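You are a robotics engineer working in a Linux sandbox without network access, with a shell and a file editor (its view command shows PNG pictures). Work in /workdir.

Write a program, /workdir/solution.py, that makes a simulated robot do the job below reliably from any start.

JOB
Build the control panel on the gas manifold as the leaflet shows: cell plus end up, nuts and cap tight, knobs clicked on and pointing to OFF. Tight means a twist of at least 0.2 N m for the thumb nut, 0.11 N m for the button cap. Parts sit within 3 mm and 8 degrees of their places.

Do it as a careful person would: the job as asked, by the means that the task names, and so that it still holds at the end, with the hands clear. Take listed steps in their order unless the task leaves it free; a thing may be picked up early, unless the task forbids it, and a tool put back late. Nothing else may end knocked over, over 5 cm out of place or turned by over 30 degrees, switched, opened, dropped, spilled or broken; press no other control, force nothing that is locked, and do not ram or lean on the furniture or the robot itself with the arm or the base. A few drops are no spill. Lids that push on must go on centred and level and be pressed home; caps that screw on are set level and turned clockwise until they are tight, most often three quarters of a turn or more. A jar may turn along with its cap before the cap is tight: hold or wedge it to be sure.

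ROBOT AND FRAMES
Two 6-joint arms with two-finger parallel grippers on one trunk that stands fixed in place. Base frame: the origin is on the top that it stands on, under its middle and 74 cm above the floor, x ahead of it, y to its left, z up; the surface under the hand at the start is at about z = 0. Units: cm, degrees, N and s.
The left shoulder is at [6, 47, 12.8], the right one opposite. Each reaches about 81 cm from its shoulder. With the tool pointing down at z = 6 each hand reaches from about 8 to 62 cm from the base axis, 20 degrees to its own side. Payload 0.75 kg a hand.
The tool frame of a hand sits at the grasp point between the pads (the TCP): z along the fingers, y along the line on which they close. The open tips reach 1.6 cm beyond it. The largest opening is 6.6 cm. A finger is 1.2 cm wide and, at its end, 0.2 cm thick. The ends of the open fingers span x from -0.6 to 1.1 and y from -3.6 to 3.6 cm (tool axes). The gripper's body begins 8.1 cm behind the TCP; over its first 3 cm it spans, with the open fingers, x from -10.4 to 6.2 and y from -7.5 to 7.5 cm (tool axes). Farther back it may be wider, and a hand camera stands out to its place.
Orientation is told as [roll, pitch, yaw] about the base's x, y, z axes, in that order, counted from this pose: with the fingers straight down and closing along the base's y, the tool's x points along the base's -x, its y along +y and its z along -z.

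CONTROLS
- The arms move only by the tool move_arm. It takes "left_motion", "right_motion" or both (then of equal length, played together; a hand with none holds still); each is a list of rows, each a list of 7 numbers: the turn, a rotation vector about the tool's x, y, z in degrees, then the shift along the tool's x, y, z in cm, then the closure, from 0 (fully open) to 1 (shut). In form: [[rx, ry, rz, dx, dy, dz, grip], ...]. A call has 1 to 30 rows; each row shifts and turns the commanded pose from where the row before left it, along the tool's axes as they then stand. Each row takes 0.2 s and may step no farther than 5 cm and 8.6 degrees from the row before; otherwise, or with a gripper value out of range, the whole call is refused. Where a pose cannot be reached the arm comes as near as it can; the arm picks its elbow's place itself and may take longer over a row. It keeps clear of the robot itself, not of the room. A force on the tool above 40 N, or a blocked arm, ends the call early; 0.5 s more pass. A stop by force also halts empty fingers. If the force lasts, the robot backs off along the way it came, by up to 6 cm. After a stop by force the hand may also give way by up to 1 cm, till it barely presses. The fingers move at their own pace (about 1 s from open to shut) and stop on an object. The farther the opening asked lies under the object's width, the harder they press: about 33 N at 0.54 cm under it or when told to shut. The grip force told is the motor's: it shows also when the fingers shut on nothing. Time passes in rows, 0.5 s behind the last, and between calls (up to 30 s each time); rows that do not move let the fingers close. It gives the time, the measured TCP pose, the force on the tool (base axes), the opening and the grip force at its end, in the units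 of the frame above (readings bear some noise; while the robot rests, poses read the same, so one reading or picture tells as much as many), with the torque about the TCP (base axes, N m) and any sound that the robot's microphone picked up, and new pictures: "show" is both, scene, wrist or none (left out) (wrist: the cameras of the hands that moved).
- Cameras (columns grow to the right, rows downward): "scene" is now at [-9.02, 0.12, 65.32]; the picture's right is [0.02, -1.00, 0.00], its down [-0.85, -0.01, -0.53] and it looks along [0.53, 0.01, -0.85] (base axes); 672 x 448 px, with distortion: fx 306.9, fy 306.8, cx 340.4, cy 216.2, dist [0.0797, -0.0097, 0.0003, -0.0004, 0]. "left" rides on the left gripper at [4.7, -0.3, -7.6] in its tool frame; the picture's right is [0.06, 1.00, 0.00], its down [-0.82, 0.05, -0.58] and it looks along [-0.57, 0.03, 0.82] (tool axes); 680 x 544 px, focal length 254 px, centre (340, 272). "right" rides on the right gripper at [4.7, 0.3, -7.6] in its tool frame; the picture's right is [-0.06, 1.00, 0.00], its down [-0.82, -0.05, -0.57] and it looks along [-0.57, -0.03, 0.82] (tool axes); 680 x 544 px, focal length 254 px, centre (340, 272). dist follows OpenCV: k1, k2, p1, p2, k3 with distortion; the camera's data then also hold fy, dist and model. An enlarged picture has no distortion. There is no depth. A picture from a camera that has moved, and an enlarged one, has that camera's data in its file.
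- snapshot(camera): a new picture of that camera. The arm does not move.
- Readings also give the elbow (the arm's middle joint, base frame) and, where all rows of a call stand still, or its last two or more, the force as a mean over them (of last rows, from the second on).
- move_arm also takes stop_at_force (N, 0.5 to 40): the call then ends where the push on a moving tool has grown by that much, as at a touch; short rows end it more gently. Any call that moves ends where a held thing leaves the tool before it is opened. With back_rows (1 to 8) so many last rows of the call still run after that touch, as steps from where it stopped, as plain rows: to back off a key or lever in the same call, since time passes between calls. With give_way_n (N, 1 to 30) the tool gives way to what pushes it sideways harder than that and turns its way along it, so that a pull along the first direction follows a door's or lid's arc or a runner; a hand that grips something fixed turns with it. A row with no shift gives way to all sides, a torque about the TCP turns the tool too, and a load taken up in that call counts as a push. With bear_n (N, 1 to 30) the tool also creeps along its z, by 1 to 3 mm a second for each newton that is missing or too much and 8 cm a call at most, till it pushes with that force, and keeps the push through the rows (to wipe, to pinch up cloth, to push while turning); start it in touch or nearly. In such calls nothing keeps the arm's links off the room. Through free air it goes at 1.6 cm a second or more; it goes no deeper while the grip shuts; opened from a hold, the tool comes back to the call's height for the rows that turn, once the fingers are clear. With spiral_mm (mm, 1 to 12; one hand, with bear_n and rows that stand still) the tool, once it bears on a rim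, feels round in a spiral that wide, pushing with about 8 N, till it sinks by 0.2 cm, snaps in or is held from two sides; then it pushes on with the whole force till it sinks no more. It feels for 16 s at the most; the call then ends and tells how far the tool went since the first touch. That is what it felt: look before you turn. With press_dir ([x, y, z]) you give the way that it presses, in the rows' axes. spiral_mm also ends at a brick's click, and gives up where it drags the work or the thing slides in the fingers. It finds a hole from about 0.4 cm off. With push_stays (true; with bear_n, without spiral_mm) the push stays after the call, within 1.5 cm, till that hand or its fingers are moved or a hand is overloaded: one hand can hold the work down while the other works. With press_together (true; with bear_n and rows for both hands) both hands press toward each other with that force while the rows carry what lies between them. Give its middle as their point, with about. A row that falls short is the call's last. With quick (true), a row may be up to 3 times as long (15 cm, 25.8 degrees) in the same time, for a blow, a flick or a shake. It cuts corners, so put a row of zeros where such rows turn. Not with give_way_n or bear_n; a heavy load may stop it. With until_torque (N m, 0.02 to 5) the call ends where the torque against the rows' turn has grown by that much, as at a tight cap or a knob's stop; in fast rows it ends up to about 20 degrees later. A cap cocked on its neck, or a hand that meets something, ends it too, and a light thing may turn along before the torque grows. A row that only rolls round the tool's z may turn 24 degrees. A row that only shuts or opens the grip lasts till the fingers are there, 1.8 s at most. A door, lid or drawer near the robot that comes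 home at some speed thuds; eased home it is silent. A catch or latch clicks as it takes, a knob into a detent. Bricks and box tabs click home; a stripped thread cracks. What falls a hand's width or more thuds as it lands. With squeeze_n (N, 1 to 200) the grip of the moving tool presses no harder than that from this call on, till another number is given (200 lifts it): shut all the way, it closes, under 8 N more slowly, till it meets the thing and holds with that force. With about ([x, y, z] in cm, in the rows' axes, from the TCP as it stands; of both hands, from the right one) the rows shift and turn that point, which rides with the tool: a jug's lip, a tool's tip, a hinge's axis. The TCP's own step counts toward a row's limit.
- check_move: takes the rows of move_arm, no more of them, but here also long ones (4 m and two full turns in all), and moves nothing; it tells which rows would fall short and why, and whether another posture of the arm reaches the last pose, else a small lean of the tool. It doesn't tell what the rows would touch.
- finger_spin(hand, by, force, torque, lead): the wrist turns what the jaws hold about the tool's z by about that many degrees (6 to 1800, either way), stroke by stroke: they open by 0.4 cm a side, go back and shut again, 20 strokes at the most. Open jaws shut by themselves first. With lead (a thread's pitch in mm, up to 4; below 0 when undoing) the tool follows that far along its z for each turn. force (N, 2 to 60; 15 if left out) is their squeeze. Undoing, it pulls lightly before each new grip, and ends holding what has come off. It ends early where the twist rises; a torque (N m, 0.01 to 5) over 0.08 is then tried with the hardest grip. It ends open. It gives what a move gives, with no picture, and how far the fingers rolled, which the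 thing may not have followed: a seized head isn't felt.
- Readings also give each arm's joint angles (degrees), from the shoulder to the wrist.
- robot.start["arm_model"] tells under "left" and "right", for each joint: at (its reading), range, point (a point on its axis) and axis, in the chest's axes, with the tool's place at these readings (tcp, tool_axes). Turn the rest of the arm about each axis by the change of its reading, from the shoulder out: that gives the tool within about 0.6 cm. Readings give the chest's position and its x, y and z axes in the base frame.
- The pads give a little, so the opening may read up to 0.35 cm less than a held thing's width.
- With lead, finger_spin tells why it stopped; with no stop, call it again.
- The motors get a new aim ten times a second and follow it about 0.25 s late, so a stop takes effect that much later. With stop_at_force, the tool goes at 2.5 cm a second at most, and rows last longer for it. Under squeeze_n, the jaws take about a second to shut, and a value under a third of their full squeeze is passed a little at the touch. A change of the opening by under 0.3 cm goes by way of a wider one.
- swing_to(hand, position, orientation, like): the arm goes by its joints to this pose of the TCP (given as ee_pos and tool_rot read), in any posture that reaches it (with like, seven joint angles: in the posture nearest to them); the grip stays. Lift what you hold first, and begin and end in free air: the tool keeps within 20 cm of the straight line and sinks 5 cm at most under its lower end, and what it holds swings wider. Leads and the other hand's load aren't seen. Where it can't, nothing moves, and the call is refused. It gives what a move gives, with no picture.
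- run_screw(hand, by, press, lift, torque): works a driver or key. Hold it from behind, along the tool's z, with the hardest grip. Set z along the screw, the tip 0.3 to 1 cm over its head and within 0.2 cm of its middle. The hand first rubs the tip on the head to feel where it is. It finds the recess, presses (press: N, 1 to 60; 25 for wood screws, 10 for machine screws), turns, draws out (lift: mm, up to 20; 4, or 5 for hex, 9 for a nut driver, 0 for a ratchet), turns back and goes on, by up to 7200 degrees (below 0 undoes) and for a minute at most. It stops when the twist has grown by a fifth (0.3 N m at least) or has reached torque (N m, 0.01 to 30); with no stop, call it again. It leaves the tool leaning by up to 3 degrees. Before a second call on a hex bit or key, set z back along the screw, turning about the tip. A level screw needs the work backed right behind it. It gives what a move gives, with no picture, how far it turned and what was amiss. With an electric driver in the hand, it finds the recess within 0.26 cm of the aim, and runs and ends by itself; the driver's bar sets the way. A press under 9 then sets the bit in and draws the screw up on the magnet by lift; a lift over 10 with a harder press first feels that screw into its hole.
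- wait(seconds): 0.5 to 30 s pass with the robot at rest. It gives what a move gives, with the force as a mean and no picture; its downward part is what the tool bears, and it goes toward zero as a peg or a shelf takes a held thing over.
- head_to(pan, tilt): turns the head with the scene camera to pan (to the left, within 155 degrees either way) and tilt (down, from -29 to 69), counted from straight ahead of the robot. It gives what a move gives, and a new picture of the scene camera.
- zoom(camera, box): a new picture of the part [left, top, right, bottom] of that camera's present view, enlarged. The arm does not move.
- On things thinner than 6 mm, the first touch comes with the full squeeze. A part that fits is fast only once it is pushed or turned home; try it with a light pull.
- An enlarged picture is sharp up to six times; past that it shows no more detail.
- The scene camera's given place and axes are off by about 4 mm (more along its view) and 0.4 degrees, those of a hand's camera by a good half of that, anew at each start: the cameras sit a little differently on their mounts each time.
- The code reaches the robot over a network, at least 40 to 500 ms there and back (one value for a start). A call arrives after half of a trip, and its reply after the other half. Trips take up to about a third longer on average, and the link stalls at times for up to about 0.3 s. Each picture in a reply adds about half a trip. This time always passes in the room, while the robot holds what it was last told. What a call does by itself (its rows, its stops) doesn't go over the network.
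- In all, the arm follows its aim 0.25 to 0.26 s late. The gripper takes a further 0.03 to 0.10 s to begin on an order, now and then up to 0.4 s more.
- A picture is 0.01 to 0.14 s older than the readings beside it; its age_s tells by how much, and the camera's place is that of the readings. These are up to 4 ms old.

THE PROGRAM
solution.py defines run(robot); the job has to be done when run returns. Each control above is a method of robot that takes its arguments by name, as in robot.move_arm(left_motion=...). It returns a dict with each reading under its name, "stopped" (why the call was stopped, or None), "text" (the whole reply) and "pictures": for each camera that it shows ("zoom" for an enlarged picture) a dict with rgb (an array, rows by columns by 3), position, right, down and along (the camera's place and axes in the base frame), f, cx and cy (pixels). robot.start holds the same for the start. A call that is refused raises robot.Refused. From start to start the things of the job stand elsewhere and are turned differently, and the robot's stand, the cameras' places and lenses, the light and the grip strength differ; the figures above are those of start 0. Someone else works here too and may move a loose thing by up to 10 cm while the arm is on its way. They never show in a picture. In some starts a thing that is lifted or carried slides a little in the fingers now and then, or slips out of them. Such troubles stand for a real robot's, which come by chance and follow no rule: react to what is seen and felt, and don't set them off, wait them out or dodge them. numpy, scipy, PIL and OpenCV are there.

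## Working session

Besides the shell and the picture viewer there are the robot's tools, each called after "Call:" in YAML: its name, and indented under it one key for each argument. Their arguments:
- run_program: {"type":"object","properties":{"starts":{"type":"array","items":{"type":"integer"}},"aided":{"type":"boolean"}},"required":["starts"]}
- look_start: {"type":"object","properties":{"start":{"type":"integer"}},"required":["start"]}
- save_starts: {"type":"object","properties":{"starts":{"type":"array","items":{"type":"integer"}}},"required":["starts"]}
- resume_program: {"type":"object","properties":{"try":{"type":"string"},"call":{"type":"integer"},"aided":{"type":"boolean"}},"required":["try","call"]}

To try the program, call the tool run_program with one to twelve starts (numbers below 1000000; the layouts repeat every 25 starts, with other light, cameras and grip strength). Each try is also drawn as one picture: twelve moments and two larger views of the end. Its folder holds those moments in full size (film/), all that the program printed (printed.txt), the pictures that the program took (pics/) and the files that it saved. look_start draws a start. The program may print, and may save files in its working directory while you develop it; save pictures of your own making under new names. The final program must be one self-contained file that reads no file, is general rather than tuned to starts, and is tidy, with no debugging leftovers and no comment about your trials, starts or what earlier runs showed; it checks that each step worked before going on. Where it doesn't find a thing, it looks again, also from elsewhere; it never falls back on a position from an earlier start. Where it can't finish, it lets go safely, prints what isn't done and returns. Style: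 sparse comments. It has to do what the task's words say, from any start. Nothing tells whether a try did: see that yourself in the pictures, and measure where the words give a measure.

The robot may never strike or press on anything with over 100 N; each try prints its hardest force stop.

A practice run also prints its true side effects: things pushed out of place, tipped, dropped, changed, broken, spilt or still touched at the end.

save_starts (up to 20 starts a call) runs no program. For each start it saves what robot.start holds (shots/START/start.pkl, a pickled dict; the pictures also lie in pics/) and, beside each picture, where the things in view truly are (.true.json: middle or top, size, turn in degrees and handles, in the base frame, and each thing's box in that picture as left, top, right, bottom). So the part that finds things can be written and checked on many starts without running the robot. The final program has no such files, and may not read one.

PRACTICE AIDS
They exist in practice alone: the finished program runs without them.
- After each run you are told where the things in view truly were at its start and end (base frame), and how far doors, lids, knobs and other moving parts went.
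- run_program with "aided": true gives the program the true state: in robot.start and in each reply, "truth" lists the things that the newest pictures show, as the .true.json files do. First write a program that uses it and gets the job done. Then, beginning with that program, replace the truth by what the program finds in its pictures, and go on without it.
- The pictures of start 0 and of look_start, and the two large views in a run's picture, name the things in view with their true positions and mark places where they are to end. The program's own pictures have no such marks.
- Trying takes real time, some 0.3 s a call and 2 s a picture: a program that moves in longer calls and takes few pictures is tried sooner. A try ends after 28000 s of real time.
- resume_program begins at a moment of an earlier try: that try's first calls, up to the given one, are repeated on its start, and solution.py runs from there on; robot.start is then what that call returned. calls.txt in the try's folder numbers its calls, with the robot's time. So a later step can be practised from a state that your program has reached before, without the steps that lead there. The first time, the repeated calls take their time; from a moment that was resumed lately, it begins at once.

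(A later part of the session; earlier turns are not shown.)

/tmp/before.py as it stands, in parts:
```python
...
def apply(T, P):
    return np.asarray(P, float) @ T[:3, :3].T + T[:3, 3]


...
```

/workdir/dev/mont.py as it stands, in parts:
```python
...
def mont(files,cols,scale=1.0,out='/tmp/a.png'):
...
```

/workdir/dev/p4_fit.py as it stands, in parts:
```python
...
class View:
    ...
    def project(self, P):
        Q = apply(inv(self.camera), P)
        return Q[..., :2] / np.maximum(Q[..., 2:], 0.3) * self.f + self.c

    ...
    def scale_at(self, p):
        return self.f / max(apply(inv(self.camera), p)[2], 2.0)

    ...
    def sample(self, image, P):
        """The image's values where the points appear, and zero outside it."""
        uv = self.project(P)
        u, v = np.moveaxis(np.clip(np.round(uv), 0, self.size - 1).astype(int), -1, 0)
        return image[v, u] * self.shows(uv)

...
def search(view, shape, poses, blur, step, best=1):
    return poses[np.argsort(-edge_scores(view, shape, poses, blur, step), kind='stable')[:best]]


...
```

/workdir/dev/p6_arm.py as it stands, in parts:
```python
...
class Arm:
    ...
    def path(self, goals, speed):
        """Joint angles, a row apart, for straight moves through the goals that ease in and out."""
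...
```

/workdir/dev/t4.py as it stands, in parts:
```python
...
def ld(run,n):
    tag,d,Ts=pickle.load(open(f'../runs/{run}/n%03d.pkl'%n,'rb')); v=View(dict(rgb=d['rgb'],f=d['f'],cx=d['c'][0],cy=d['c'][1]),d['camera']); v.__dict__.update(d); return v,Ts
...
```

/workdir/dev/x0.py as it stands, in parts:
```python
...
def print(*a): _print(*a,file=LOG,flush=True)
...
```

```bash
cd /workdir/dev && cat p3_parts.py p4_fit.py; cat t4.py t9.py
```

```text
# ---------------------------------------------------------------- the parts
# The manifold's frame lies on the mat under its middle, x to the rear (OFF), y to the gas inlet.

SEATS = (13.6, 6.8, 0.0, -6.8)
STUDS = (18.65, -18.65)
TUBE = -13.33
PLATE_TOP, RAIL_TOP, POST_TOP, TUBE_TOP, STUD_TOP = 0.8, 2.96, 5.18, 6.52, 6.76


def manifold_shape():
    bodies = [box(-3.32, 3.32, -20.68, 20.68, 0, PLATE_TOP, bevel=0.1),
              box(-1.2, 1.2, -9.15, 16.0, PLATE_TOP, RAIL_TOP, bevel=0.06, foot=True),
              (Lathe([(1.075, 2.18), (1.075, TUBE_TOP)], bore=0.75, foot=False), flat_pose(0, TUBE)),
              (Lathe([(1.27, PLATE_TOP), (1.27, 2.18)]), flat_pose(0, TUBE))]
    for y in SEATS:
        bodies += [Mark((0, y, RAIL_TOP), 0.48),
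                   box(-1.68, -1.37, y - 0.98, y + 0.98, PLATE_TOP, 4.15, bevel=0.05, foot=True),
                   box(1.62, 2.26, y + 0.61, y + 0.95, PLATE_TOP, 4.3, bevel=0.05),
                   box(1.62, 2.26, y - 0.95, y - 0.61, PLATE_TOP, 4.3, bevel=0.05)]
    a = np.radians(np.arange(6) * 60)
    for y in STUDS:
        bodies += [Prism(np.c_[0.8 * np.cos(a), y + 0.8 * np.sin(a)], PLATE_TOP, POST_TOP, foot=True),
                   (Lathe([(0.29, POST_TOP), (0.29, STUD_TOP - 0.12), (0.2, STUD_TOP)], foot=False), flat_pose(0, y))]
    return Shape(*bodies)


MANIFOLD = manifold_shape()
FASCIA_TOP = 5.38
MOUTH_HEIGHT = 4.32
MOUTH = Shape(Lathe([(1.075, 3.4), (1.075, MOUTH_HEIGHT)], bore=0.75, foot=False))
LEAFLET = Shape((box(0, 0.3, -21.2, 21.2, 0, 30, foot=True), pose(R=turn(30 * Y))))
CARTON = Shape(box(0, 10, -11, 11, 0, 12.2, foot=True))
WALL = Shape(box(37.5, 42, -80, 80, 69.8, 70))
BOARD = Shape(box(-6.5, 6.5, -6, 6, 0, 1.6), *[Mark((x, y, 1.6), 0.48) for x in (-3.6, 3.6) for y in (-3.25, 3.25)])
BLOCK = Shape(box(-2, 2, -2, 2, 0, 2.2, foot=True), Mark((0, 0, 2.2), 0.75))
STAND = Shape((Lathe([(5.6, 0), (5.6, 3)]), np.eye(4)), (Lathe([(3.0, 0), (3.0, 42)]), pose(R=turn(-6 * Y))),
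              *[(Lathe(profile), flat_pose(6, y)) for y in (47, -47)
                for profile in ([(11.5, 0), (11.5, 2)], [(8, 0), (7.5, 15)])])


class Grip:
    """A way to hold a part: the point between the pads, their line (None: any across z), the width, the tips' depth.

    A makeshift grip serves only to move the part on the table; the higher its number, the poorer it is.
    A grip by the corner has the tips' lowest corners at that point.
    """

    def __init__(self, centre, axis, width, depth, makeshift=0, by_corner=False):
        self.centre, self.axis, self.width, self.depth = centre, axis, width, depth
        self.makeshift, self.by_corner = makeshift, by_corner


class Kind:
    """A kind of part, upright on its frame's origin, with x along its nozzle or pointer."""

    def __init__(self, name, colour, body, trim, size, grips, rests, turns=False, ribs=0.0):
        self.name, self.colour, self.grips, self.turns, self.ribs = name, colour, grips, turns, ribs
        self.body, self.trim, self.shape = body, trim, Shape(body, trim)
        self.radius, self.height = size
        self.middle = self.height / 2 * Z
        self.rests = [np.eye(4)] + [self.laid(turn(vector)) for vector in rests]

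    def laid(self, R):
        """The pose in which the part, turned by R, touches the table under its middle."""
        return pose(-R @ self.middle * (1, 1, 0) - Z * (self.shape.cloud(0.1) @ R[2]).min(), R)


NOZZLE = (Lathe([(0.49, 1.2), (0.49, 2.28), (0.27, 2.56)]), pose(1.9 * Z, turn(90 * Y)))
VALVE_BRASS = Shape(box(-1.185, 1.185, -1.185, 1.185, 0.86, 3.03, bevel=0.15, foot=True),
                    Lathe([(0.32, 0), (0.445, 0.15), (0.445, 0.86)]), Lathe([(0.745, 3.03), (0.745, 3.67), (0.57, 3.85)]),
                    NOZZLE)
VALVE = Kind('valve', 'brass', VALVE_BRASS, Shape(Lathe([(0.39, 3.85), (0.39, 5.17)], foot=False, flat=-0.2)), (2.6, 5.2),
             [Grip(2.0 * Z, Y, 2.4, 0.45), Grip(0.7 * X + 1.9 * Z, X, 3.8, 0.6), Grip(2.6 * Z, Z, 5.2, 0.45, 1),
              Grip(2.6 * Z, None, 3.15, 0.9, 1), Grip(3.3 * Z, None, 3.15, 0.9, 1.5), Grip(3.45 * Z, None, 1.49, 0.3, 5),
              Grip(4.8 * Z, None, 0.7, 0.9, 5), Grip(0.3 * Z, None, 0.9, 0.45, 5)],
             [-90 * Y, 90 * X, -90 * X], turns=True)
CHANNEL = Shape(box(-3, 3, -20.4, 20.4, 1.65, 1.8),
                *[Hull(list(itertools.product((2.85 * s, 2.98 * s), (-20.38, 20.38), (0.02, 1.7)))) for s in (1, -1)],
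                *[Wire((3 * s, -20.4, 0), (3 * s, 20.4, 0), 0.4) for s in (1, -1)])
FASCIA = Kind('fascia', 'steel', CHANNEL,
              Shape(Mark((0, TUBE, 1.8), 1.16), *[Mark((0, y, 1.8), 0.82 if y in SEATS else 0.35) for y in SEATS + STUDS]),
              (20.6, 1.8), [Grip(y * Y + Z, X, 6.0, 0.4) for y in (0, -2, 2, -4, 4)], [], turns=True)
NUT = Kind('thumb nut', 'blue', Shape(Lathe([(1.27, 0.5), (1.27, 1.66)]), Lathe([(0.76, 0), (0.76, 0.5)])),
           Shape(Mark((0, 0, 1.66), 0.327), Mark((0, 0, 0), 0.327, facing=-1)), (1.3, 1.7),
           [Grip(1.1 * Z, None, 2.5, 0.7), Grip(1.1 * Z, None, 2.5, 0.0, 1), Grip(0.83 * Z, Z, 1.66, 0.3, 1)],
           [180 * Y, 90 * Y], ribs=0.05)
RING = Kind('dial ring', 'steel',
            Shape(Lathe([(2.4, 0), (2.4, 0.24)], bore=2.3, rim=False),
                  Lathe([(2.354, 0.24), (2.354, 1.18)], bore=2.055, foot=False)),
            Shape(Mark((0, 0, 0.2), 0.835), Mark((0, 0, 0), 0.835, facing=-1)), (2.4, 1.2),
            [Grip(0.65 * Z, None, 4.8, 0.3), Grip(0.6 * Z, None, 4.8, 0.0, 1)], [180 * Y, 90 * Y])
KNOB = Kind('knob', 'black',
            Shape(Lathe([(1.89, 0), (1.89, 0.51), (1.8, 0.72)], creases=0),
                  Lathe([(1.8, 0.72), (1.717, 2.47), (1.59, 2.6)], foot=False, creases=0)),
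            Shape(Mark((0, 0, 2.6), outline=[(0.28, -0.148), (1.6, -0.148), (1.6, 0.148), (0.28, 0.148)])), (1.9, 2.6),
            [Grip(1.8 * Z, None, 3.5, 0.35), Grip(1.3 * Z, Z, 2.6, 0.3, 1)], [180 * Y, 94 * Y], turns=True)
CELL = Kind('cell', 'brass', Shape(Lathe([(0.708, 0.28), (0.708, 3.74)], creases=1)),
            Shape(Lathe([(0.708, 3.74), (0.708, 4.62)], foot=False, creases=1),
                  Lathe([(0.66, 4.62), (0.65, 4.83)], foot=False, creases=1),
                  Lathe([(0.257, 4.83), (0.257, 4.98)]), Hull(list(itertools.product((-0.45, 0.45), (-0.45, 0.45), (0, 0.3))))),
            (0.72, 5.0),
            [Grip(4.1 * Z, None, 1.42, 0.2), Grip(3.9 * Z, None, 1.42, 0.05), Grip(2.5 * Z, Z, 5.0, 0.3, 1)], [90 * Y])
CAP = Kind('button cap', 'red', Shape(Lathe([(1.58, 0), (1.58, 1.9), (1.43, 2.04)])),
           Shape(Lathe([(0.79, 2.04), (0.79, 2.31)])), (1.6, 2.35),
           [Grip(1.1 * Z, None, 3.15, 0.45), Grip(1.15 * Z, Z, 2.3, 0.3, 1), Grip(1.95 * Z, None, 1.58, 0.0, 1, True)],
           [180 * Y, 90 * Y], ribs=0.05)


class Thing:
    """A part and its pose; it is `studied` if that was found from several sides."""

    def __init__(self, kind, T, score=0.0, studied=False):
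        self.kind, self.T, self.score, self.studied = kind, T, score, studied

    @property
    def middle(self):
        return apply(self.T, self.kind.middle)

    @property
    def floor(self):
        return apply(self.T, self.kind.shape.cloud(0.2))[:, 2].min()

    @property
    def upright(self):
        return bool(self.T[2, 2] > 0.85)


class Step:
    """A step of the leaflet.

    Heights count from the part's place: at `hover` it is still clear, at `entry` it meets its guides, under `home` it is in,
    and it is not lowered past `floor`. A thread is the twist asked for and the strokes that it takes.
    """

    def __init__(self, kind, places, hover, entry, home, push, lean_cost, floor=-0.5, thread=None):
        self.kind, self.places = kind, [flat_pose(0, y, z) for y, z in places]
        self.hover, self.entry, self.home, self.floor = hover, entry, home, floor
        self.push, self.lean_cost, self.thread = push, lean_cost, thread


STEPS = (Step(VALVE, [(y, 2.1) for y in SEATS], 2.0, 1.2, 0.3, 10, 1.5),
         Step(FASCIA, [(0, FASCIA_TOP - FASCIA.height)], 2.7, 1.9, 0.3, 7, 4),
         Step(NUT, [(y, FASCIA_TOP) for y in STUDS], 2.2, 1.4, 0.9, 6, 1e4, thread=(0.2, 8)),
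         Step(RING, [(y, FASCIA_TOP) for y in SEATS], 2.6, 0.7, 0.3, 6, 1.5),
         Step(KNOB, [(y, 5.98) for y in SEATS], 2.1, 1.35, 0.3, 12, 3),
         Step(CELL, [(TUBE, 2.2)], 5.1, 4.35, 1.7, 7, 20, floor=1.15),
         Step(CAP, [(TUBE, 5.65)], 2.2, 1.3, 0.75, 6, 1e4, thread=(0.11, 4)))


# ---------------------------------------------------------------- fitting shapes to pictures

class View:
    """A picture with its camera's pose; `blind` marks the pixels that the robot covers."""

    def __init__(self, picture, camera=None):
        rgb = picture['rgb']
        self.f, self.c = picture['f'], np.array([picture['cx'], picture['cy']])
        if 'dist' in picture:
            K = np.array([[self.f, 0, self.c[0]], [0, picture['fy'], self.c[1]], [0, 0, 1]])
            flat = np.array([[self.f, 0, self.c[0]], [0, self.f, self.c[1]], [0, 0, 1]])
            rgb = cv2.undistort(rgb, K, np.array(picture['dist'], float), None, flat)
        self.rgb = rgb
        self.size = np.array(rgb.shape[1::-1])
        self.camera = camera_of(picture) if camera is None else camera
        self.blind = np.zeros(rgb.shape[:2], np.uint8)
        self.cover, self.maps, self.mat = [], {}, None
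        r, g, b = cv2.split(cv2.GaussianBlur(rgb.astype(np.float32), (0, 0), 0.7))
        self.tones = cv2.merge([(r + g + b) / 3, 1.6 * (r - g), 0.8 * (g - b)])

    @property
    def eye(self):
        return self.camera[:3, 3]

    def seen_from(self, frame):
        """The same view with its poses told in another frame."""
        view = copy.copy(self)
        view.camera, view.cover = inv(frame) @ self.camera, [(shape, inv(frame) @ T) for shape, T in self.cover]
        return view

    def project(self, P):
        Q = apply(inv(self.camera), P)
        return Q[..., :2] / np.maximum(Q[..., 2:], 0.3) * self.f + self.c

    def ray(self, uv):
        uv = np.asarray(uv, float)
        return unit(np.concatenate([(uv - self.c) / self.f, np.ones_like(uv[..., :1])], -1)) @ self.camera[:3, :3].T

    def on_level(self, uv, z):
        d = self.ray(uv)
        return self.eye + d * (z - self.eye[2]) / np.minimum(d[..., 2:], -0.02)

    def scale_at(self, p):
        return self.f / max(apply(inv(self.camera), p)[2], 2.0)

    def shows(self, uv, margin=3):
        return ((uv >= margin) & (uv < self.size - 1 - margin)).all(-1)

    def edges(self, shape, T, step):
        """The shape's edge samples that this view shows, in the shape's frame."""
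        P, D, w = shape.edges(apply(inv(T), self.eye), step)
        W = apply(T, P)
        keep = self.shows(self.project(W)) & (apply(inv(self.camera), W)[:, 2] > 2) & ~self.hidden(W)
        return P[keep], D[keep], w[keep]

    def add_cover(self, items):
        self.cover = self.cover + [(shape, T) for shape, T in items if self.shows(self.project(apply(T, shape.cloud(0.6)))).any()]
        self.maps.pop('known', None)

    def hidden(self, P):
        return np.any([np.zeros(len(P), bool)]
                      + [shape.hides(apply(inv(T), P), apply(inv(T), self.eye)) for shape, T in self.cover], 0)

    def sample(self, image, P):
        """The image's values where the points appear, and zero outside it."""
        uv = self.project(P)
        u, v = np.moveaxis(np.clip(np.round(uv), 0, self.size - 1).astype(int), -1, 0)
        return image[v, u] * self.shows(uv)

    def normals(self, W, D):
        uv = self.project(W)
        along = unit(self.project(W + 0.02 * D) - uv)
        return uv, along[:, ::-1] * (1, -1)

    def nearest_edges(self, uv, normal, window):
        """The offset of the likeliest edge along each normal, and how clear it is (0 to 1)."""
        offsets = np.arange(-int(2 * window) - 3, int(2 * window) + 4)
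        along = normal[:, ::-1] * (1, -1)
        tones = 0
        for side in (-1.5, 0, 1.5):
            at = ((uv + side * along)[:, None] + offsets[:, None] * normal[:, None]).astype(np.float32)
            tones = tones + cv2.remap(self.tones, at, None, cv2.INTER_LINEAR, borderMode=cv2.BORDER_REPLICATE) / 3
        slope = norm(tones[:, 2:] - tones[:, :-2], axis=-1)
        before, here, after = slope[:, :-2], slope[:, 1:-1], slope[:, 2:]
        strength = here / (tones[:, 2:-2, 0] + 14)
        clear = strength ** 2 / (strength ** 2 + 0.012) * ((here >= before) & (here >= after))
        k = (clear * strength ** 0.3 * np.exp(-0.5 * (offsets[2:-2] / window) ** 2)).argmax(1)
        a, b, c, clear = (values[np.arange(len(k)), k] for values in (before, here, after, clear))
        return offsets[2:-2][k] + np.clip(0.5 * (a - c) / np.minimum(a - 2 * b + c, -1e-6), -0.5, 0.5), clear

    def silhouette(self, shape, T, step=0.4):
        mask = np.zeros(self.rgb.shape[:2], np.uint8)
        for P in shape.skins(step):
            cv2.fillConvexPoly(mask, cv2.convexHull((8 * self.project(apply(T, P))).astype(np.int32)), 1, shift=3)
        return mask

    def known(self):
        """Marks the pixels that show the robot or other known things."""
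        if 'known' not in self.maps:
            masks = [self.silhouette(shape, T, 0.6) for shape, T in self.cover]
            self.maps['known'] = cv2.dilate(np.max([self.blind, *masks], 0), np.ones((3, 3), np.uint8)) > 0
        return self.maps['known']

    def colours(self):
        """Soft masks of the parts' colours, judged against the mat's."""
        if 'colours' not in self.maps:
            r, g, b = cv2.split(np.log((cv2.GaussianBlur(self.rgb.astype(np.float32), (0, 0), 1) + 4) / self.mat))
            light, red, yellow = (r + g + b) / 3, r - g, g - b
            green = (np.abs(red) < 0.05) & (np.abs(yellow) < 0.06) & (light > -0.9)
            if green.mean() > 0.03:
                light -= np.percentile(light[green], 60)

            def over(x, level, width):
                return np.clip((x - level) / width + 0.5, 0, 1)

            plain = over(0.12, yellow, 0.1) * over(red, 0.1, 0.08) * over(0.5, red, 0.1)
            self.maps['colours'] = {
                'brass': over(yellow, 0.42, 0.12) * over(red, 0.15, 0.1), 'red': over(red, 0.7, 0.2) * over(0.3, yellow, 0.2),
                'blue': over(-yellow - red / 2, 0.36, 0.15), 'black': plain * over(-0.42, light, 0.25),
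                'steel': plain * over(light, -0.7, 0.25) * over(0.02, yellow, 0.06)}
        return self.maps['colours']

    def edge_maps(self, blur):
        """Soft maps of where edges of eight directions lie."""
        if blur in self.maps:
            return self.maps[blur]
        tones = cv2.GaussianBlur(self.tones, (0, 0), max(0.6, blur / 3))
        gain = max(1, blur / 3) / 4 / (tones[..., :1] + 14)
        gx, gy = (cv2.Sobel(tones, cv2.CV_32F, *d) * gain for d in ((1, 0), (0, 1)))
        size = np.sqrt((gx * gx + gy * gy).sum(-1)) + 1e-6
        maps = []
        for a in np.arange(8) * np.pi / 8:
            share = ((np.float32(np.cos(a)) * gx + np.float32(np.sin(a)) * gy) ** 2).sum(-1) / size ** 2
            strength = cv2.GaussianBlur(share ** 4 * size ** 2 / (size ** 2 + 0.012), (0, 0), blur / 2)
            maps.append(strength - cv2.blur(strength, (int(6 * blur) | 1,) * 2))
        self.maps[blur] = np.array(maps) * (self.blind == 0)
        return self.maps[blur]


def camera_of(picture):
    axes = np.array([picture['right'], picture['down'], picture['along']]).T
    return pose(picture['position'], Rotation.from_matrix(axes).as_matrix())


def mat_colour(picture):
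    rgb = picture['rgb'].reshape(-1, 3).astype(np.float32) + 4
    green = rgb[:, 1] / np.sqrt(rgb[:, 0] * rgb[:, 2])
    return np.median(rgb[(green > np.percentile(green, 90)) & (rgb[:, 1] > 50)], 0)


class Fit:
    """A fitted pose, the share of its edges that were found, and the information on its nudge."""

    def __init__(self, T, share=0.0, information=None):
        self.T, self.share, self.information = T, share, information


def edge_scores(view, shape, poses, blur, step):
    """How well the shape's edges lie on the picture's at each pose; all poses are near the first."""
    P, D, w = view.edges(shape, poses[0], step)
    maps = view.edge_maps(blur)
    scores = []
    for chunk in np.array_split(poses, len(poses) // 400 + 1):
        uv = view.project(apply_each(chunk, P))
        d = view.project(apply_each(chunk, P + 0.02 * D)) - uv
        k = np.round(np.arctan2(d[..., 1], d[..., 0]) * 8 / np.pi + 4).astype(int) % 8
        u, v = np.moveaxis(np.clip(np.round(uv), 0, view.size - 1).astype(int), -1, 0)
        scores.append((maps[k, v, u] * view.shows(uv)) @ w)
    return np.concatenate(scores)


def search(view, shape, poses, blur, step, best=1):
    return poses[np.argsort(-edge_scores(view, shape, poses, blur, step), kind='stable')[:best]]


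def refine(views, shape, T, spread, reach=8, step=0.3, prior=None, finest=1.5):
    """Pulls the shape's edges onto those in the views; spread is the doubt on each part of a nudge."""
    prior = T if prior is None else prior
    stiffness = np.diag(1 / np.square(np.maximum(spread, 1e-4)))
    for window in np.geomspace(max(reach, finest), finest, 7):
        rows, found, total = [], 0.0, 0.0
        for view in views:
            P, D, w = view.edges(shape, T, step)
            if not len(P):
                continue
            uv, n = view.normals(apply(T, P), D @ T[:3, :3].T)
            at, clear = view.nearest_edges(uv, n, window)
            rows.append((view, P, n, uv + at[:, None] * n, w * clear))
            found += (w * (clear > 0.2) * (np.abs(at) < 1.2 * finest)).sum()
            total += w.sum()
        if total < 6:
            return Fit(prior)
        for _ in range(3):
            H, slope = np.zeros((6, 6)), np.zeros(6)
            for view, P, n, target, w in rows:
                W = apply(T, P)
                Q = apply(inv(view.camera), W)
                miss = ((view.project(W) - target) * n).sum(1)
                pull = np.c_[n, -(n * Q[:, :2]).sum(1) / Q[:, 2]] * view.f / Q[:, 2:] @ view.camera[:3, :3].T
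                J = np.c_[pull, np.radians(np.cross(W - T[:3, 3], pull))]
                weight = w / (1 + (miss / (0.6 * window)) ** 2) ** 2 * min(1, 40 / w.sum().clip(1)) / (0.5 * window) ** 2
                H += J.T @ (J * weight[:, None])
                slope += J.T @ (weight * miss)
            T = nudged(T, -np.linalg.solve(H + stiffness, slope + stiffness @ gap(T, prior)))
    return Fit(T, found / total, H)


def grid(T, spans, steps):
    """T itself, then nudges of it on a grid."""
    axes = [np.arange(-int(s / d), int(s / d) + 1) * d for s, d in zip(spans, steps)]
    v = np.r_[np.zeros((1, 6)), np.stack(np.meshgrid(*axes), -1).reshape(-1, 6)]
    poses = np.tile(T, (len(v), 1, 1))
    poses[:, :3, 3] += v[:, :3]
    poses[:, :3, :3] = turn(v[:, 3:]) @ T[:3, :3]
    return poses


from devlib import *
def ld(run,n):
    tag,d,Ts=pickle.load(open(f'../runs/{run}/n%03d.pkl'%n,'rb')); v=View(dict(rgb=d['rgb'],f=d['f'],cx=d['c'][0],cy=d['c'][1]),d['camera']); v.__dict__.update(d); return v,Ts
if __name__=='__main__':
  ims=[]
  for n in(5,12,19,28,22,23):
    v,Ts=ld('012_start2',n); g=(255*(v.rgb/255.)**.6).astype(np.uint8)[::-1,::-1]; ims.append(g[60:500,120:560])
  mont(ims,3,1)
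from devlib import *
exec(open('dbg.py').read().replace("open('log.txt','w')","sys.stdout").replace('KEEP=True','KEEP=False'))
class Fake:
    Refused=Exception
    def __init__(s,start): s.start=start
def load(src):
    c=pickle.load(open('/workdir/runs/'+src+'.pkl','rb')); B=begin(Fake(c['start']),Job,src)
    for a,d in zip(B.arms,c['arms']): a.q=d['q']; a.width=d['width']
    return B
if __name__=='__main__':
    B=load('018_start11/ck_105'); arm=B.arms[1]; print(arm.tool[:3,3],arm.q)
    th=[t for t in B.loose if t.kind is VALVE and abs(t.middle[1]+10.6)<1][0]; step=STEPS[0]
    leg=plan(B.terrain(th),th,B.manifold@np.array(B.open_places(step)),1.5,lambda s:np.zeros(s))
    goal=arm.raised(th.T@leg.grasp.T,6.5); print(goal,arm.joints_for(goal),arm.joints_for(th.T@leg.grasp.T))
    for h in(0,2,4,8): T=arm.raised(goal,h); print(h,arm.joints_for(T),B.terrain().room(T[None],finger_points(3.7),1),B.terrain().room(T[None],PALM.cloud(2.),1.5))
```

```bash
cd /workdir/dev && cat dbg.py | head -60; grep -H "fitted.*cell" ../runs/0{37,39,40}_start*/log.txt | cut -c1-170 | head -60; cat e13.py; cat devlib.py
```

```text
import pickle, time, traceback
from PIL import Image, ImageDraw
np.set_printoptions(precision=2, suppress=True, linewidth=220)
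LOG=open('log.txt','w'); COUNT=[0]
def log(*a): print(*a,file=LOG,flush=True)
def save(name,obj): pickle.dump(obj,open(name+'.pkl','wb'))
def lite(view):
    v=copy.copy(view); v.maps={}; d=dict(v.__dict__); d.pop('tones'); d['cover']=[]; return d
def note(self,tag,view,items,*a):
    t=max(arm.reply['t'] for arm in self.arms)
    if view is None: return log('%6.1f    '%t,tag,*a)
    COUNT[0]+=1; log('%6.1f #%03d'%(t,COUNT[0]),tag,*a)
    im=view.rgb.copy()
    for (shape,T),col in zip(items,itertools.cycle([(0,255,255),(255,0,255),(255,255,0)])):
        P,D,w=view.edges(shape,T,min(.3,4/view.scale_at(T[:3,3])))
        for u in view.project(apply(T,P)).round().astype(int): im[u[1],u[0]]=col
    Image.fromarray(im[::-1,::-1] if hasattr(view,'q') else im).save('n%03d.jpg'%COUNT[0],quality=92)
    if KEEP: save('n%03d'%COUNT[0],(tag,lite(view),[T for s,T in items]))
Bench.note=note; KEEP=True
KINDS=[VALVE,NUT,RING,KNOB,CELL,CAP,FASCIA]
class Spy:
    def __init__(s,r): s.r=r; s.n=0; s.start=r.start; s.Refused=r.Refused; s.talk=False
    def __getattr__(s,k):
        f=getattr(s.r,k)
        def g(**a):
            s.n+=1; rep=f(**a)
            extra={x:y for x,y in rep.items() if y is not None and x not in('text','pictures','t','truth') and not x.startswith(('left_','right_','chest','head')) and 'joints allow' not in x and not x.startswith('stopped in') and 'stops so far' not in x}
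            if k not in('zoom','snapshot') and (s.talk or extra or 'bear_n' in a) and 'until_torque' not in a:
                log('       call',s.n,k,{x:y for x,y in a.items() if 'motion' not in x and x not in('press_dir','hand','about','position','orientation','like')},str(extra)[:260])
            return rep
        return g
def checkpoint(B,name):
    th=lambda t:t and (KINDS.index(t.kind),t.T,t.score,t.studied)
    save('ck_'+name,dict(n=B.robot.n,start=START[0],arms=[{k:(th(v) if k=='load' else v and (v.T,v.width) if k=='grasp' else v) for k,v in a.__dict__.items() if k not in('robot','reply')} for a in B.arms],mis=[th(t) for t in B.misjudged],spot=B.last_spot,err=B.scene_error,M=B.manifold,furn=[T for s,T in B.furniture],loose=[th(t) for t in B.loose],fitted=[th(t) for t in B.fitted]))
    log('ck',name)
START=[None]
def begin(robot,cls,src=None):
    spy=Spy(robot)
    if src is None:
        START[0]=dict(robot.start); return cls(spy)
    c=pickle.load(open('/workdir/runs/'+src+'.pkl','rb')); START[0]=spy.start=c['start']; spy.n=c['n']; B=cls(spy); th=lambda t:t and Thing(KINDS[t[0]],*t[1:])
    for a,d in zip(B.arms,c['arms']): a.__dict__.update(d); a.load=th(d['load']); a.grasp=d.get('grasp') and Grasp(*d['grasp']); a.take(robot.start)
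    B.misjudged=[th(t) for t in c.get('mis',[])]; B.last_spot=c.get('spot'); B.scene_error,B.manifold=c['err'],c['M']; B.furniture=[(f[0],T) for f,T in zip(FURNITURE,c['furn'])]; B.loose=[th(t) for t in c['loose']]; B.fitted=[th(t) for t in c['fitted']]
    B.ground=Terrain([(STAND,np.eye(4)),(MANIFOLD,B.manifold),(WALL,B.manifold)]+B.furniture)
    B.finished=Terrain([(s.kind.shape,B.manifold@T) for s in STEPS for T in s.places],B.ground); return B

def listing(B): log('   LOOSE',[(t.kind.name.split()[-1],*t.middle.round().astype(int)[:2].tolist(),round(float(t.score),1))+((round(float(t.T[2,2]),1),) if t.T[2,2]<.9 else ()) for t in B.loose])
_survey=Bench.survey
def survey(B):
    _survey(B); listing(B)
    if B.tries: B.note('scene',B.scene_view((38,0,0),75),[(t.kind.shape,t.T) for t in B.loose])
Bench.survey=survey
_advance=Job.advance
def advance(B,step):
    checkpoint(B,str(B.robot.n)); _advance(B,step)
Job.advance=advance
def drive(robot,src=None,ready=True):
    B=begin(robot,Job,src)
    try:
        B.build(ready=ready and src is not None); B.finish(); log('END',[t.kind.name for t in B.loose])
../runs/037_start127/log.txt:1359.5 #158 fitted cell 0.77 [ 0.01 -0.04  0.32  1.1  -0.07 -0.  ]
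../runs/037_start130/log.txt:1491.9 #184 fitted cell 0.76 [-0.05  0.01  0.27  0.69 -0.62 -0.  ]
../runs/037_start131/log.txt:1148.7 #157 fitted cell 0.81 [ 0.01 -0.02  0.22  0.61 -0.68  0.  ]
../runs/037_start132/log.txt:1676.4 #191 fitted cell 0.81 [ 0.03 -0.06  0.24  0.49 -0.53  0.  ]
../runs/037_start133/log.txt:1377.0 #177 fitted cell 0.78 [ 0.02  0.02  0.41  0.39 -0.52  0.  ]
../runs/037_start133/log.txt:1379.8 #179 fitted cell 0.81 [ 0.02  0.01  0.31  0.31 -0.11  0.  ]
../runs/037_start134/log.txt:1646.5 #162 fitted cell 0.79 [ 0.02 -0.    0.28  0.51 -0.36 -0.  ]
../runs/037_start135/log.txt:1510.2 #187 fitted cell 0.81 [ 0.01 -0.05  0.19  0.73 -0.75  0.  ]
../runs/037_start137/log.txt:1412.6 #155 fitted cell 0.79 [ 0.01 -0.04  0.25  0.67 -0.41 -0.  ]
../runs/037_start139/log.txt:1479.8 #180 fitted cell 0.79 [ 0.02 -0.04  0.26  0.59 -0.79  0.  ]
../runs/037_start140/log.txt:1562.6 #179 fitted cell 0.79 [-0.03 -0.01  0.24  0.62 -0.71  0.  ]
../runs/037_start216/log.txt:1576.4 #178 fitted cell 0.84 [ 0.02 -0.01  0.34  0.63 -0.46 -0.  ]
../runs/037_start241/log.txt:1376.1 #170 fitted cell 0.82 [-0.06  0.02  0.34  1.02 -0.8  -0.  ]
../runs/039_start400/log.txt:1251.5 #170 fitted cell 0.83 [-0.03  0.04  0.18  0.72 -0.46 -0.  ]
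../runs/039_start401/log.txt:1542.1 #174 fitted cell 0.77 [-0.07 -0.02  0.31  0.62 -0.84  0.  ]
../runs/039_start404/log.txt:1725.1 #164 fitted cell 0.87 [-0.02  0.04  0.09  0.77 -0.24 -0.  ]
../runs/039_start406/log.txt:1444.0 #157 fitted cell 0.81 [ 0.   -0.03  0.22  0.75 -0.39 -0.  ]
../runs/039_start410/log.txt:1475.6 #176 fitted cell 0.79 [-0.03 -0.06  0.27  0.85 -0.91  0.  ]
../runs/039_start414/log.txt:1547.0 #164 fitted cell 0.81 [-0.07  0.03  0.28  0.89 -0.4  -0.  ]
../runs/039_start416/log.txt:1615.4 #173 fitted cell 0.8 [-0.03  0.    0.18  0.71 -0.5  -0.  ]
../runs/039_start420/log.txt:1418.4 #165 fitted cell 0.79 [ 0.01  0.02  0.19  0.31 -0.29 -0.  ]
../runs/039_start421/log.txt:1690.6 #175 fitted cell 0.8 [-0.06  0.02  0.06  1.09 -0.21 -0.  ]
../runs/039_start422/log.txt:1310.9 #165 fitted cell 0.82 [ 0.04 -0.04  0.36  0.29 -0.69  0.  ]
../runs/039_start423/log.txt:1309.6 #173 fitted cell 0.8 [ 0.02 -0.04  0.32  0.46 -0.5   0.  ]
../runs/039_start424/log.txt:1200.3 #151 fitted cell 0.85 [-0.04 -0.02  0.41  0.61 -0.81  0.  ]
../runs/039_start424/log.txt:1203.1 #153 fitted cell 0.82 [-0.03 -0.01  0.4   0.64 -0.61 -0.  ]
../runs/039_start424/log.txt:1207.9 #155 fitted cell 0.73 [ 0.01 -0.01  0.06  0.14  0.51 -0.  ]
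../runs/040_start501/log.txt: 613.4 #055 fitted cell 0.83 [-0.04 -0.    0.2   0.78 -0.3  -0.  ]
../runs/040_start505/log.txt: 493.9 #044 fitted cell 0.82 [ 0.02 -0.01  0.36  0.47 -0.75  0.  ]
../runs/040_start509/log.txt: 509.7 #035 fitted cell 0.76 [ 0.03 -0.01  0.29  0.49 -0.22 -0.  ]
../runs/040_start513/log.txt: 451.5 #036 fitted cell 0.83 [ 0.02 -0.01  0.28 -0.01 -0.56  0.  ]
../runs/040_start520/log.txt: 566.3 #040 fitted cell 0.82 [ 0.    0.06  0.26  0.62 -0.19 -0.  ]
../runs/040_start522/log.txt:1343.2 #074 fitted cell 0.79 [ 0.01  0.01  0.24  0.57 -0.32 -0.  ]
../runs/040_start524/log.txt: 669.6 #058 fitted cell 0.82 [ 0.03 -0.01  0.21  0.32 -0.53  0.  ]
import random
PENDING={NUT:1,CELL:1,CAP:1}
_play=Arm.play
def play(arm,rows,aim,**o):
    k=arm.load and arm.load.kind
    if k and PENDING.get(k) and len(rows)>12 and not o:
        PENDING[k]-=1
        n=RND.randint(5,min(20,len(rows)-2)); c=max(0,1-(arm.width+0.6)/OPEN)
        arm.take(arm.robot.move_arm(**{arm.side+'_motion':rows[:n]+[row[:6]+[c] for row in rows[n:n+3]]}))
        log('DROP',k.name,n,len(rows),arm.tool[:3,3])
        arm.lose_aim(); arm.load=None
        return 'test drop'
    return _play(arm,rows,aim,**o)
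Arm.play=play
def build(self,ready=False,which=(1,2,5,6)):
    for step in [STEPS[i] for i in which]:
        self.tries=0
        while (left:=len(self.open_places(step)))>(step.kind is NUT):
            if self.tries>=TRIES_PER_PART:
                log('GAVE UP',step.kind.name); break
            try:
                if not ready: self.get_ready()
                ready=True; self.advance(step)
            except self.setbacks as trouble:
                self.note('TROUBLE',None,None,trouble,traceback.format_exc()[-700:] if isinstance(trouble,ValueError) else ''); ready=False
            self.tries+=1
            if len(self.open_places(step))<left: self.tries,self.picks=0,[]
Job.build=build
def run(robot):
    global RND
    RND=random.Random(int(robot.start['pictures']['scene']['rgb'].sum()))
    drive(robot)
import pickle, glob, json, sys, os, time
from PIL import Image
from mont import mont
HERE=os.path.dirname(os.path.abspath(__file__))
for _f in sorted(glob.glob(HERE+'/p[0-9]*.py')): exec(compile(open(_f).read(),_f,'exec'))
np.set_printoptions(precision=2, suppress=True, linewidth=220)
def draw(view,items,step=0.15,flip=False,up=1):
    im=cv2.resize(view.rgb,None,fx=up,fy=up,interpolation=cv2.INTER_CUBIC)
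    im[cv2.resize(view.blind,None,fx=up,fy=up)>0,2]=90
    for (shape,T),col in zip(items,itertools.cycle([(0,255,255),(255,0,255),(255,255,0)])):
        P,D,w=view.edges(shape,T,step)
        for u in (view.project(apply(T,P))+.5)*up-.5: im[int(round(u[1])),int(round(u[0]))]=col
    return im[::-1,::-1] if flip else im
```

```bash
cd /workdir/dev && cat > t48.py <<'EOF'
from t4 import *
import re
S=[]
for f in sorted(glob.glob('../runs/0[34][0-9]_start*/log.txt')):
    run=f.split('/')[2]
    if run[:3] not in('037','039','040'): continue
    for l in open(f):
        m=re.search(r'#(\d+) (fitted cell|locate cell)',l)
        if m and os.path.exists(f'../runs/{run}/n{m[1]}.pkl'): S.append((run,int(m[1]),m[2],l.strip()))
if __name__=='__main__':
  ims=[]
  for run,n,tag,l in S:
    v,Ts=ld(run,n); T=Ts[0]
    if T[2,2]<.9 or T[2,3]<1.5: continue
    uv=v.project(apply(T,4.83*Z)); s=v.scale_at(apply(T,4.83*Z)); r=int(1.6*s)
    crop=cv2.getRectSubPix(v.rgb,(2*r,2*r),tuple(map(float,uv))); crop=cv2.resize(crop,(130,130),interpolation=cv2.INTER_AREA).copy()
    cv2.putText(crop,run[9:]+tag[0]+str(n),(2,12),0,.4,(255,255,0))
    ims.append(crop)
  print(len(ims)); mont(ims,10,1)
EOF
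python3 t48.py
```

```text
49
```

View /tmp/a.png

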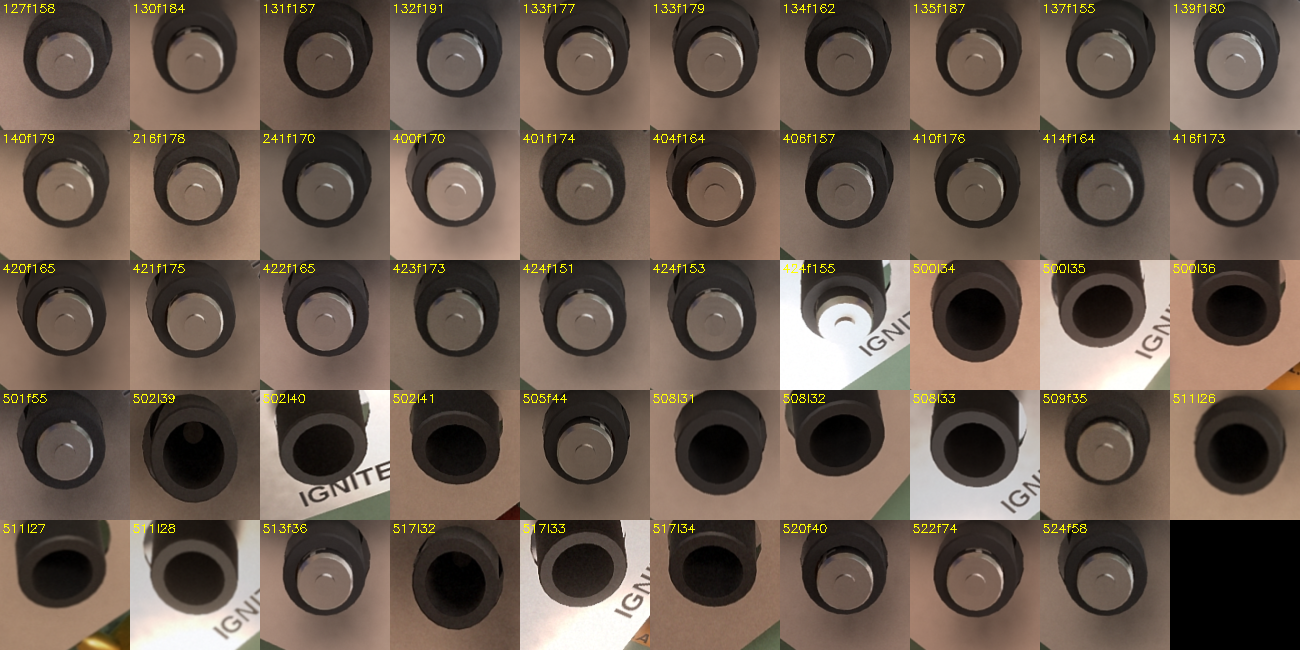

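```bash
cd /workdir/dev && cat > t49.py <<'EOF'
from t48 import *
for run,n,tag,l in S:
    v,Ts=ld(run,n); T=Ts[0]
    if T[2,2]<.9 or T[2,3]<1.5: continue
    a=np.radians(np.arange(0,360,10)); c=np.c_[np.cos(a),np.sin(a),0*a]
    top,rim=(np.median(v.sample(v.tones[...,0],apply(T,r*c+z*Z))) for r,z in((.42,4.83),(.92,4.2)))
    print(run[9:],tag[0],n,round(top),round(rim),round(top/rim,2),T[2,3].round(2))
EOF
python3 t49.py | column -c 200; cat p1_geom.py | sed -n 1,89p
```

```text
"""Builds the burner panel: valves, fascia, thumb nuts, dial rings, knobs, cell and button cap.

Lengths are in cm, angles in degrees, poses are 4 x 4 matrices.
"""
import contextlib
import copy
import functools
import itertools
import re

import cv2
import numpy as np
from scipy import ndimage
from scipy.optimize import least_squares
from scipy.spatial import ConvexHull
from scipy.spatial.transform import Rotation

# ---------------------------------------------------------------- geometry

X, Y, Z = np.eye(3)
DOWN = np.diag([-1.0, 1.0, -1.0])
inv = np.linalg.inv
norm = np.linalg.norm


def unit(v):
    return v / np.maximum(norm(v, axis=-1, keepdims=True), 1e-9)


def turn(vector):
    return Rotation.from_rotvec(vector, degrees=True).as_matrix()


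def turn_of(R):
    return Rotation.from_matrix(R[:3, :3]).as_rotvec(degrees=True)


def pose(p=(0, 0, 0), R=None):
    T = np.eye(4)
    T[:3, 3] = p
    if R is not None:
        T[:3, :3] = R
    return T


def flat_pose(x, y, z=0.0, yaw=0.0):
    return pose((x, y, z), turn(yaw * Z))


def shifted(T, d):
    return pose(d) @ T


def nudged(T, v):
    """T shifted by v[:3] and turned about its own origin by v[3:], both in the outer axes."""
    return pose(T[:3, 3] + v[:3], turn(v[3:]) @ T[:3, :3])


def gap(A, B):
    """The nudge that takes B to A."""
    return np.r_[A[:3, 3] - B[:3, 3], turn_of(A[:3, :3] @ B[:3, :3].T)]


def apply(T, P):
    return np.asarray(P, float) @ T[:3, :3].T + T[:3, 3]


def apply_each(poses, P):
    return P @ poses[:, :3, :3].transpose(0, 2, 1) + poses[:, None, :3, 3]


def heading(v):
    return float(np.degrees(np.arctan2(v[1], v[0])))


def angle_between(a, b):
    return float(np.degrees(np.arccos(np.clip(unit(a) @ unit(b), -1, 1))))


def swing(a, b):
    """The shortest rotation that takes direction a to b."""
    return turn(unit(np.cross(a, b)) * angle_between(a, b))


def tool_axes(yaw, lean=0.0):
    """Fingers down, camera looking along yaw; lean swings the fingertips forward."""
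    return turn(yaw * Z) @ turn(-lean * Y) @ DOWN

bash: column: command not found
Exception ignored on flushing sys.stdout:
BrokenPipeError: [Errno 32] Broken pipe
```

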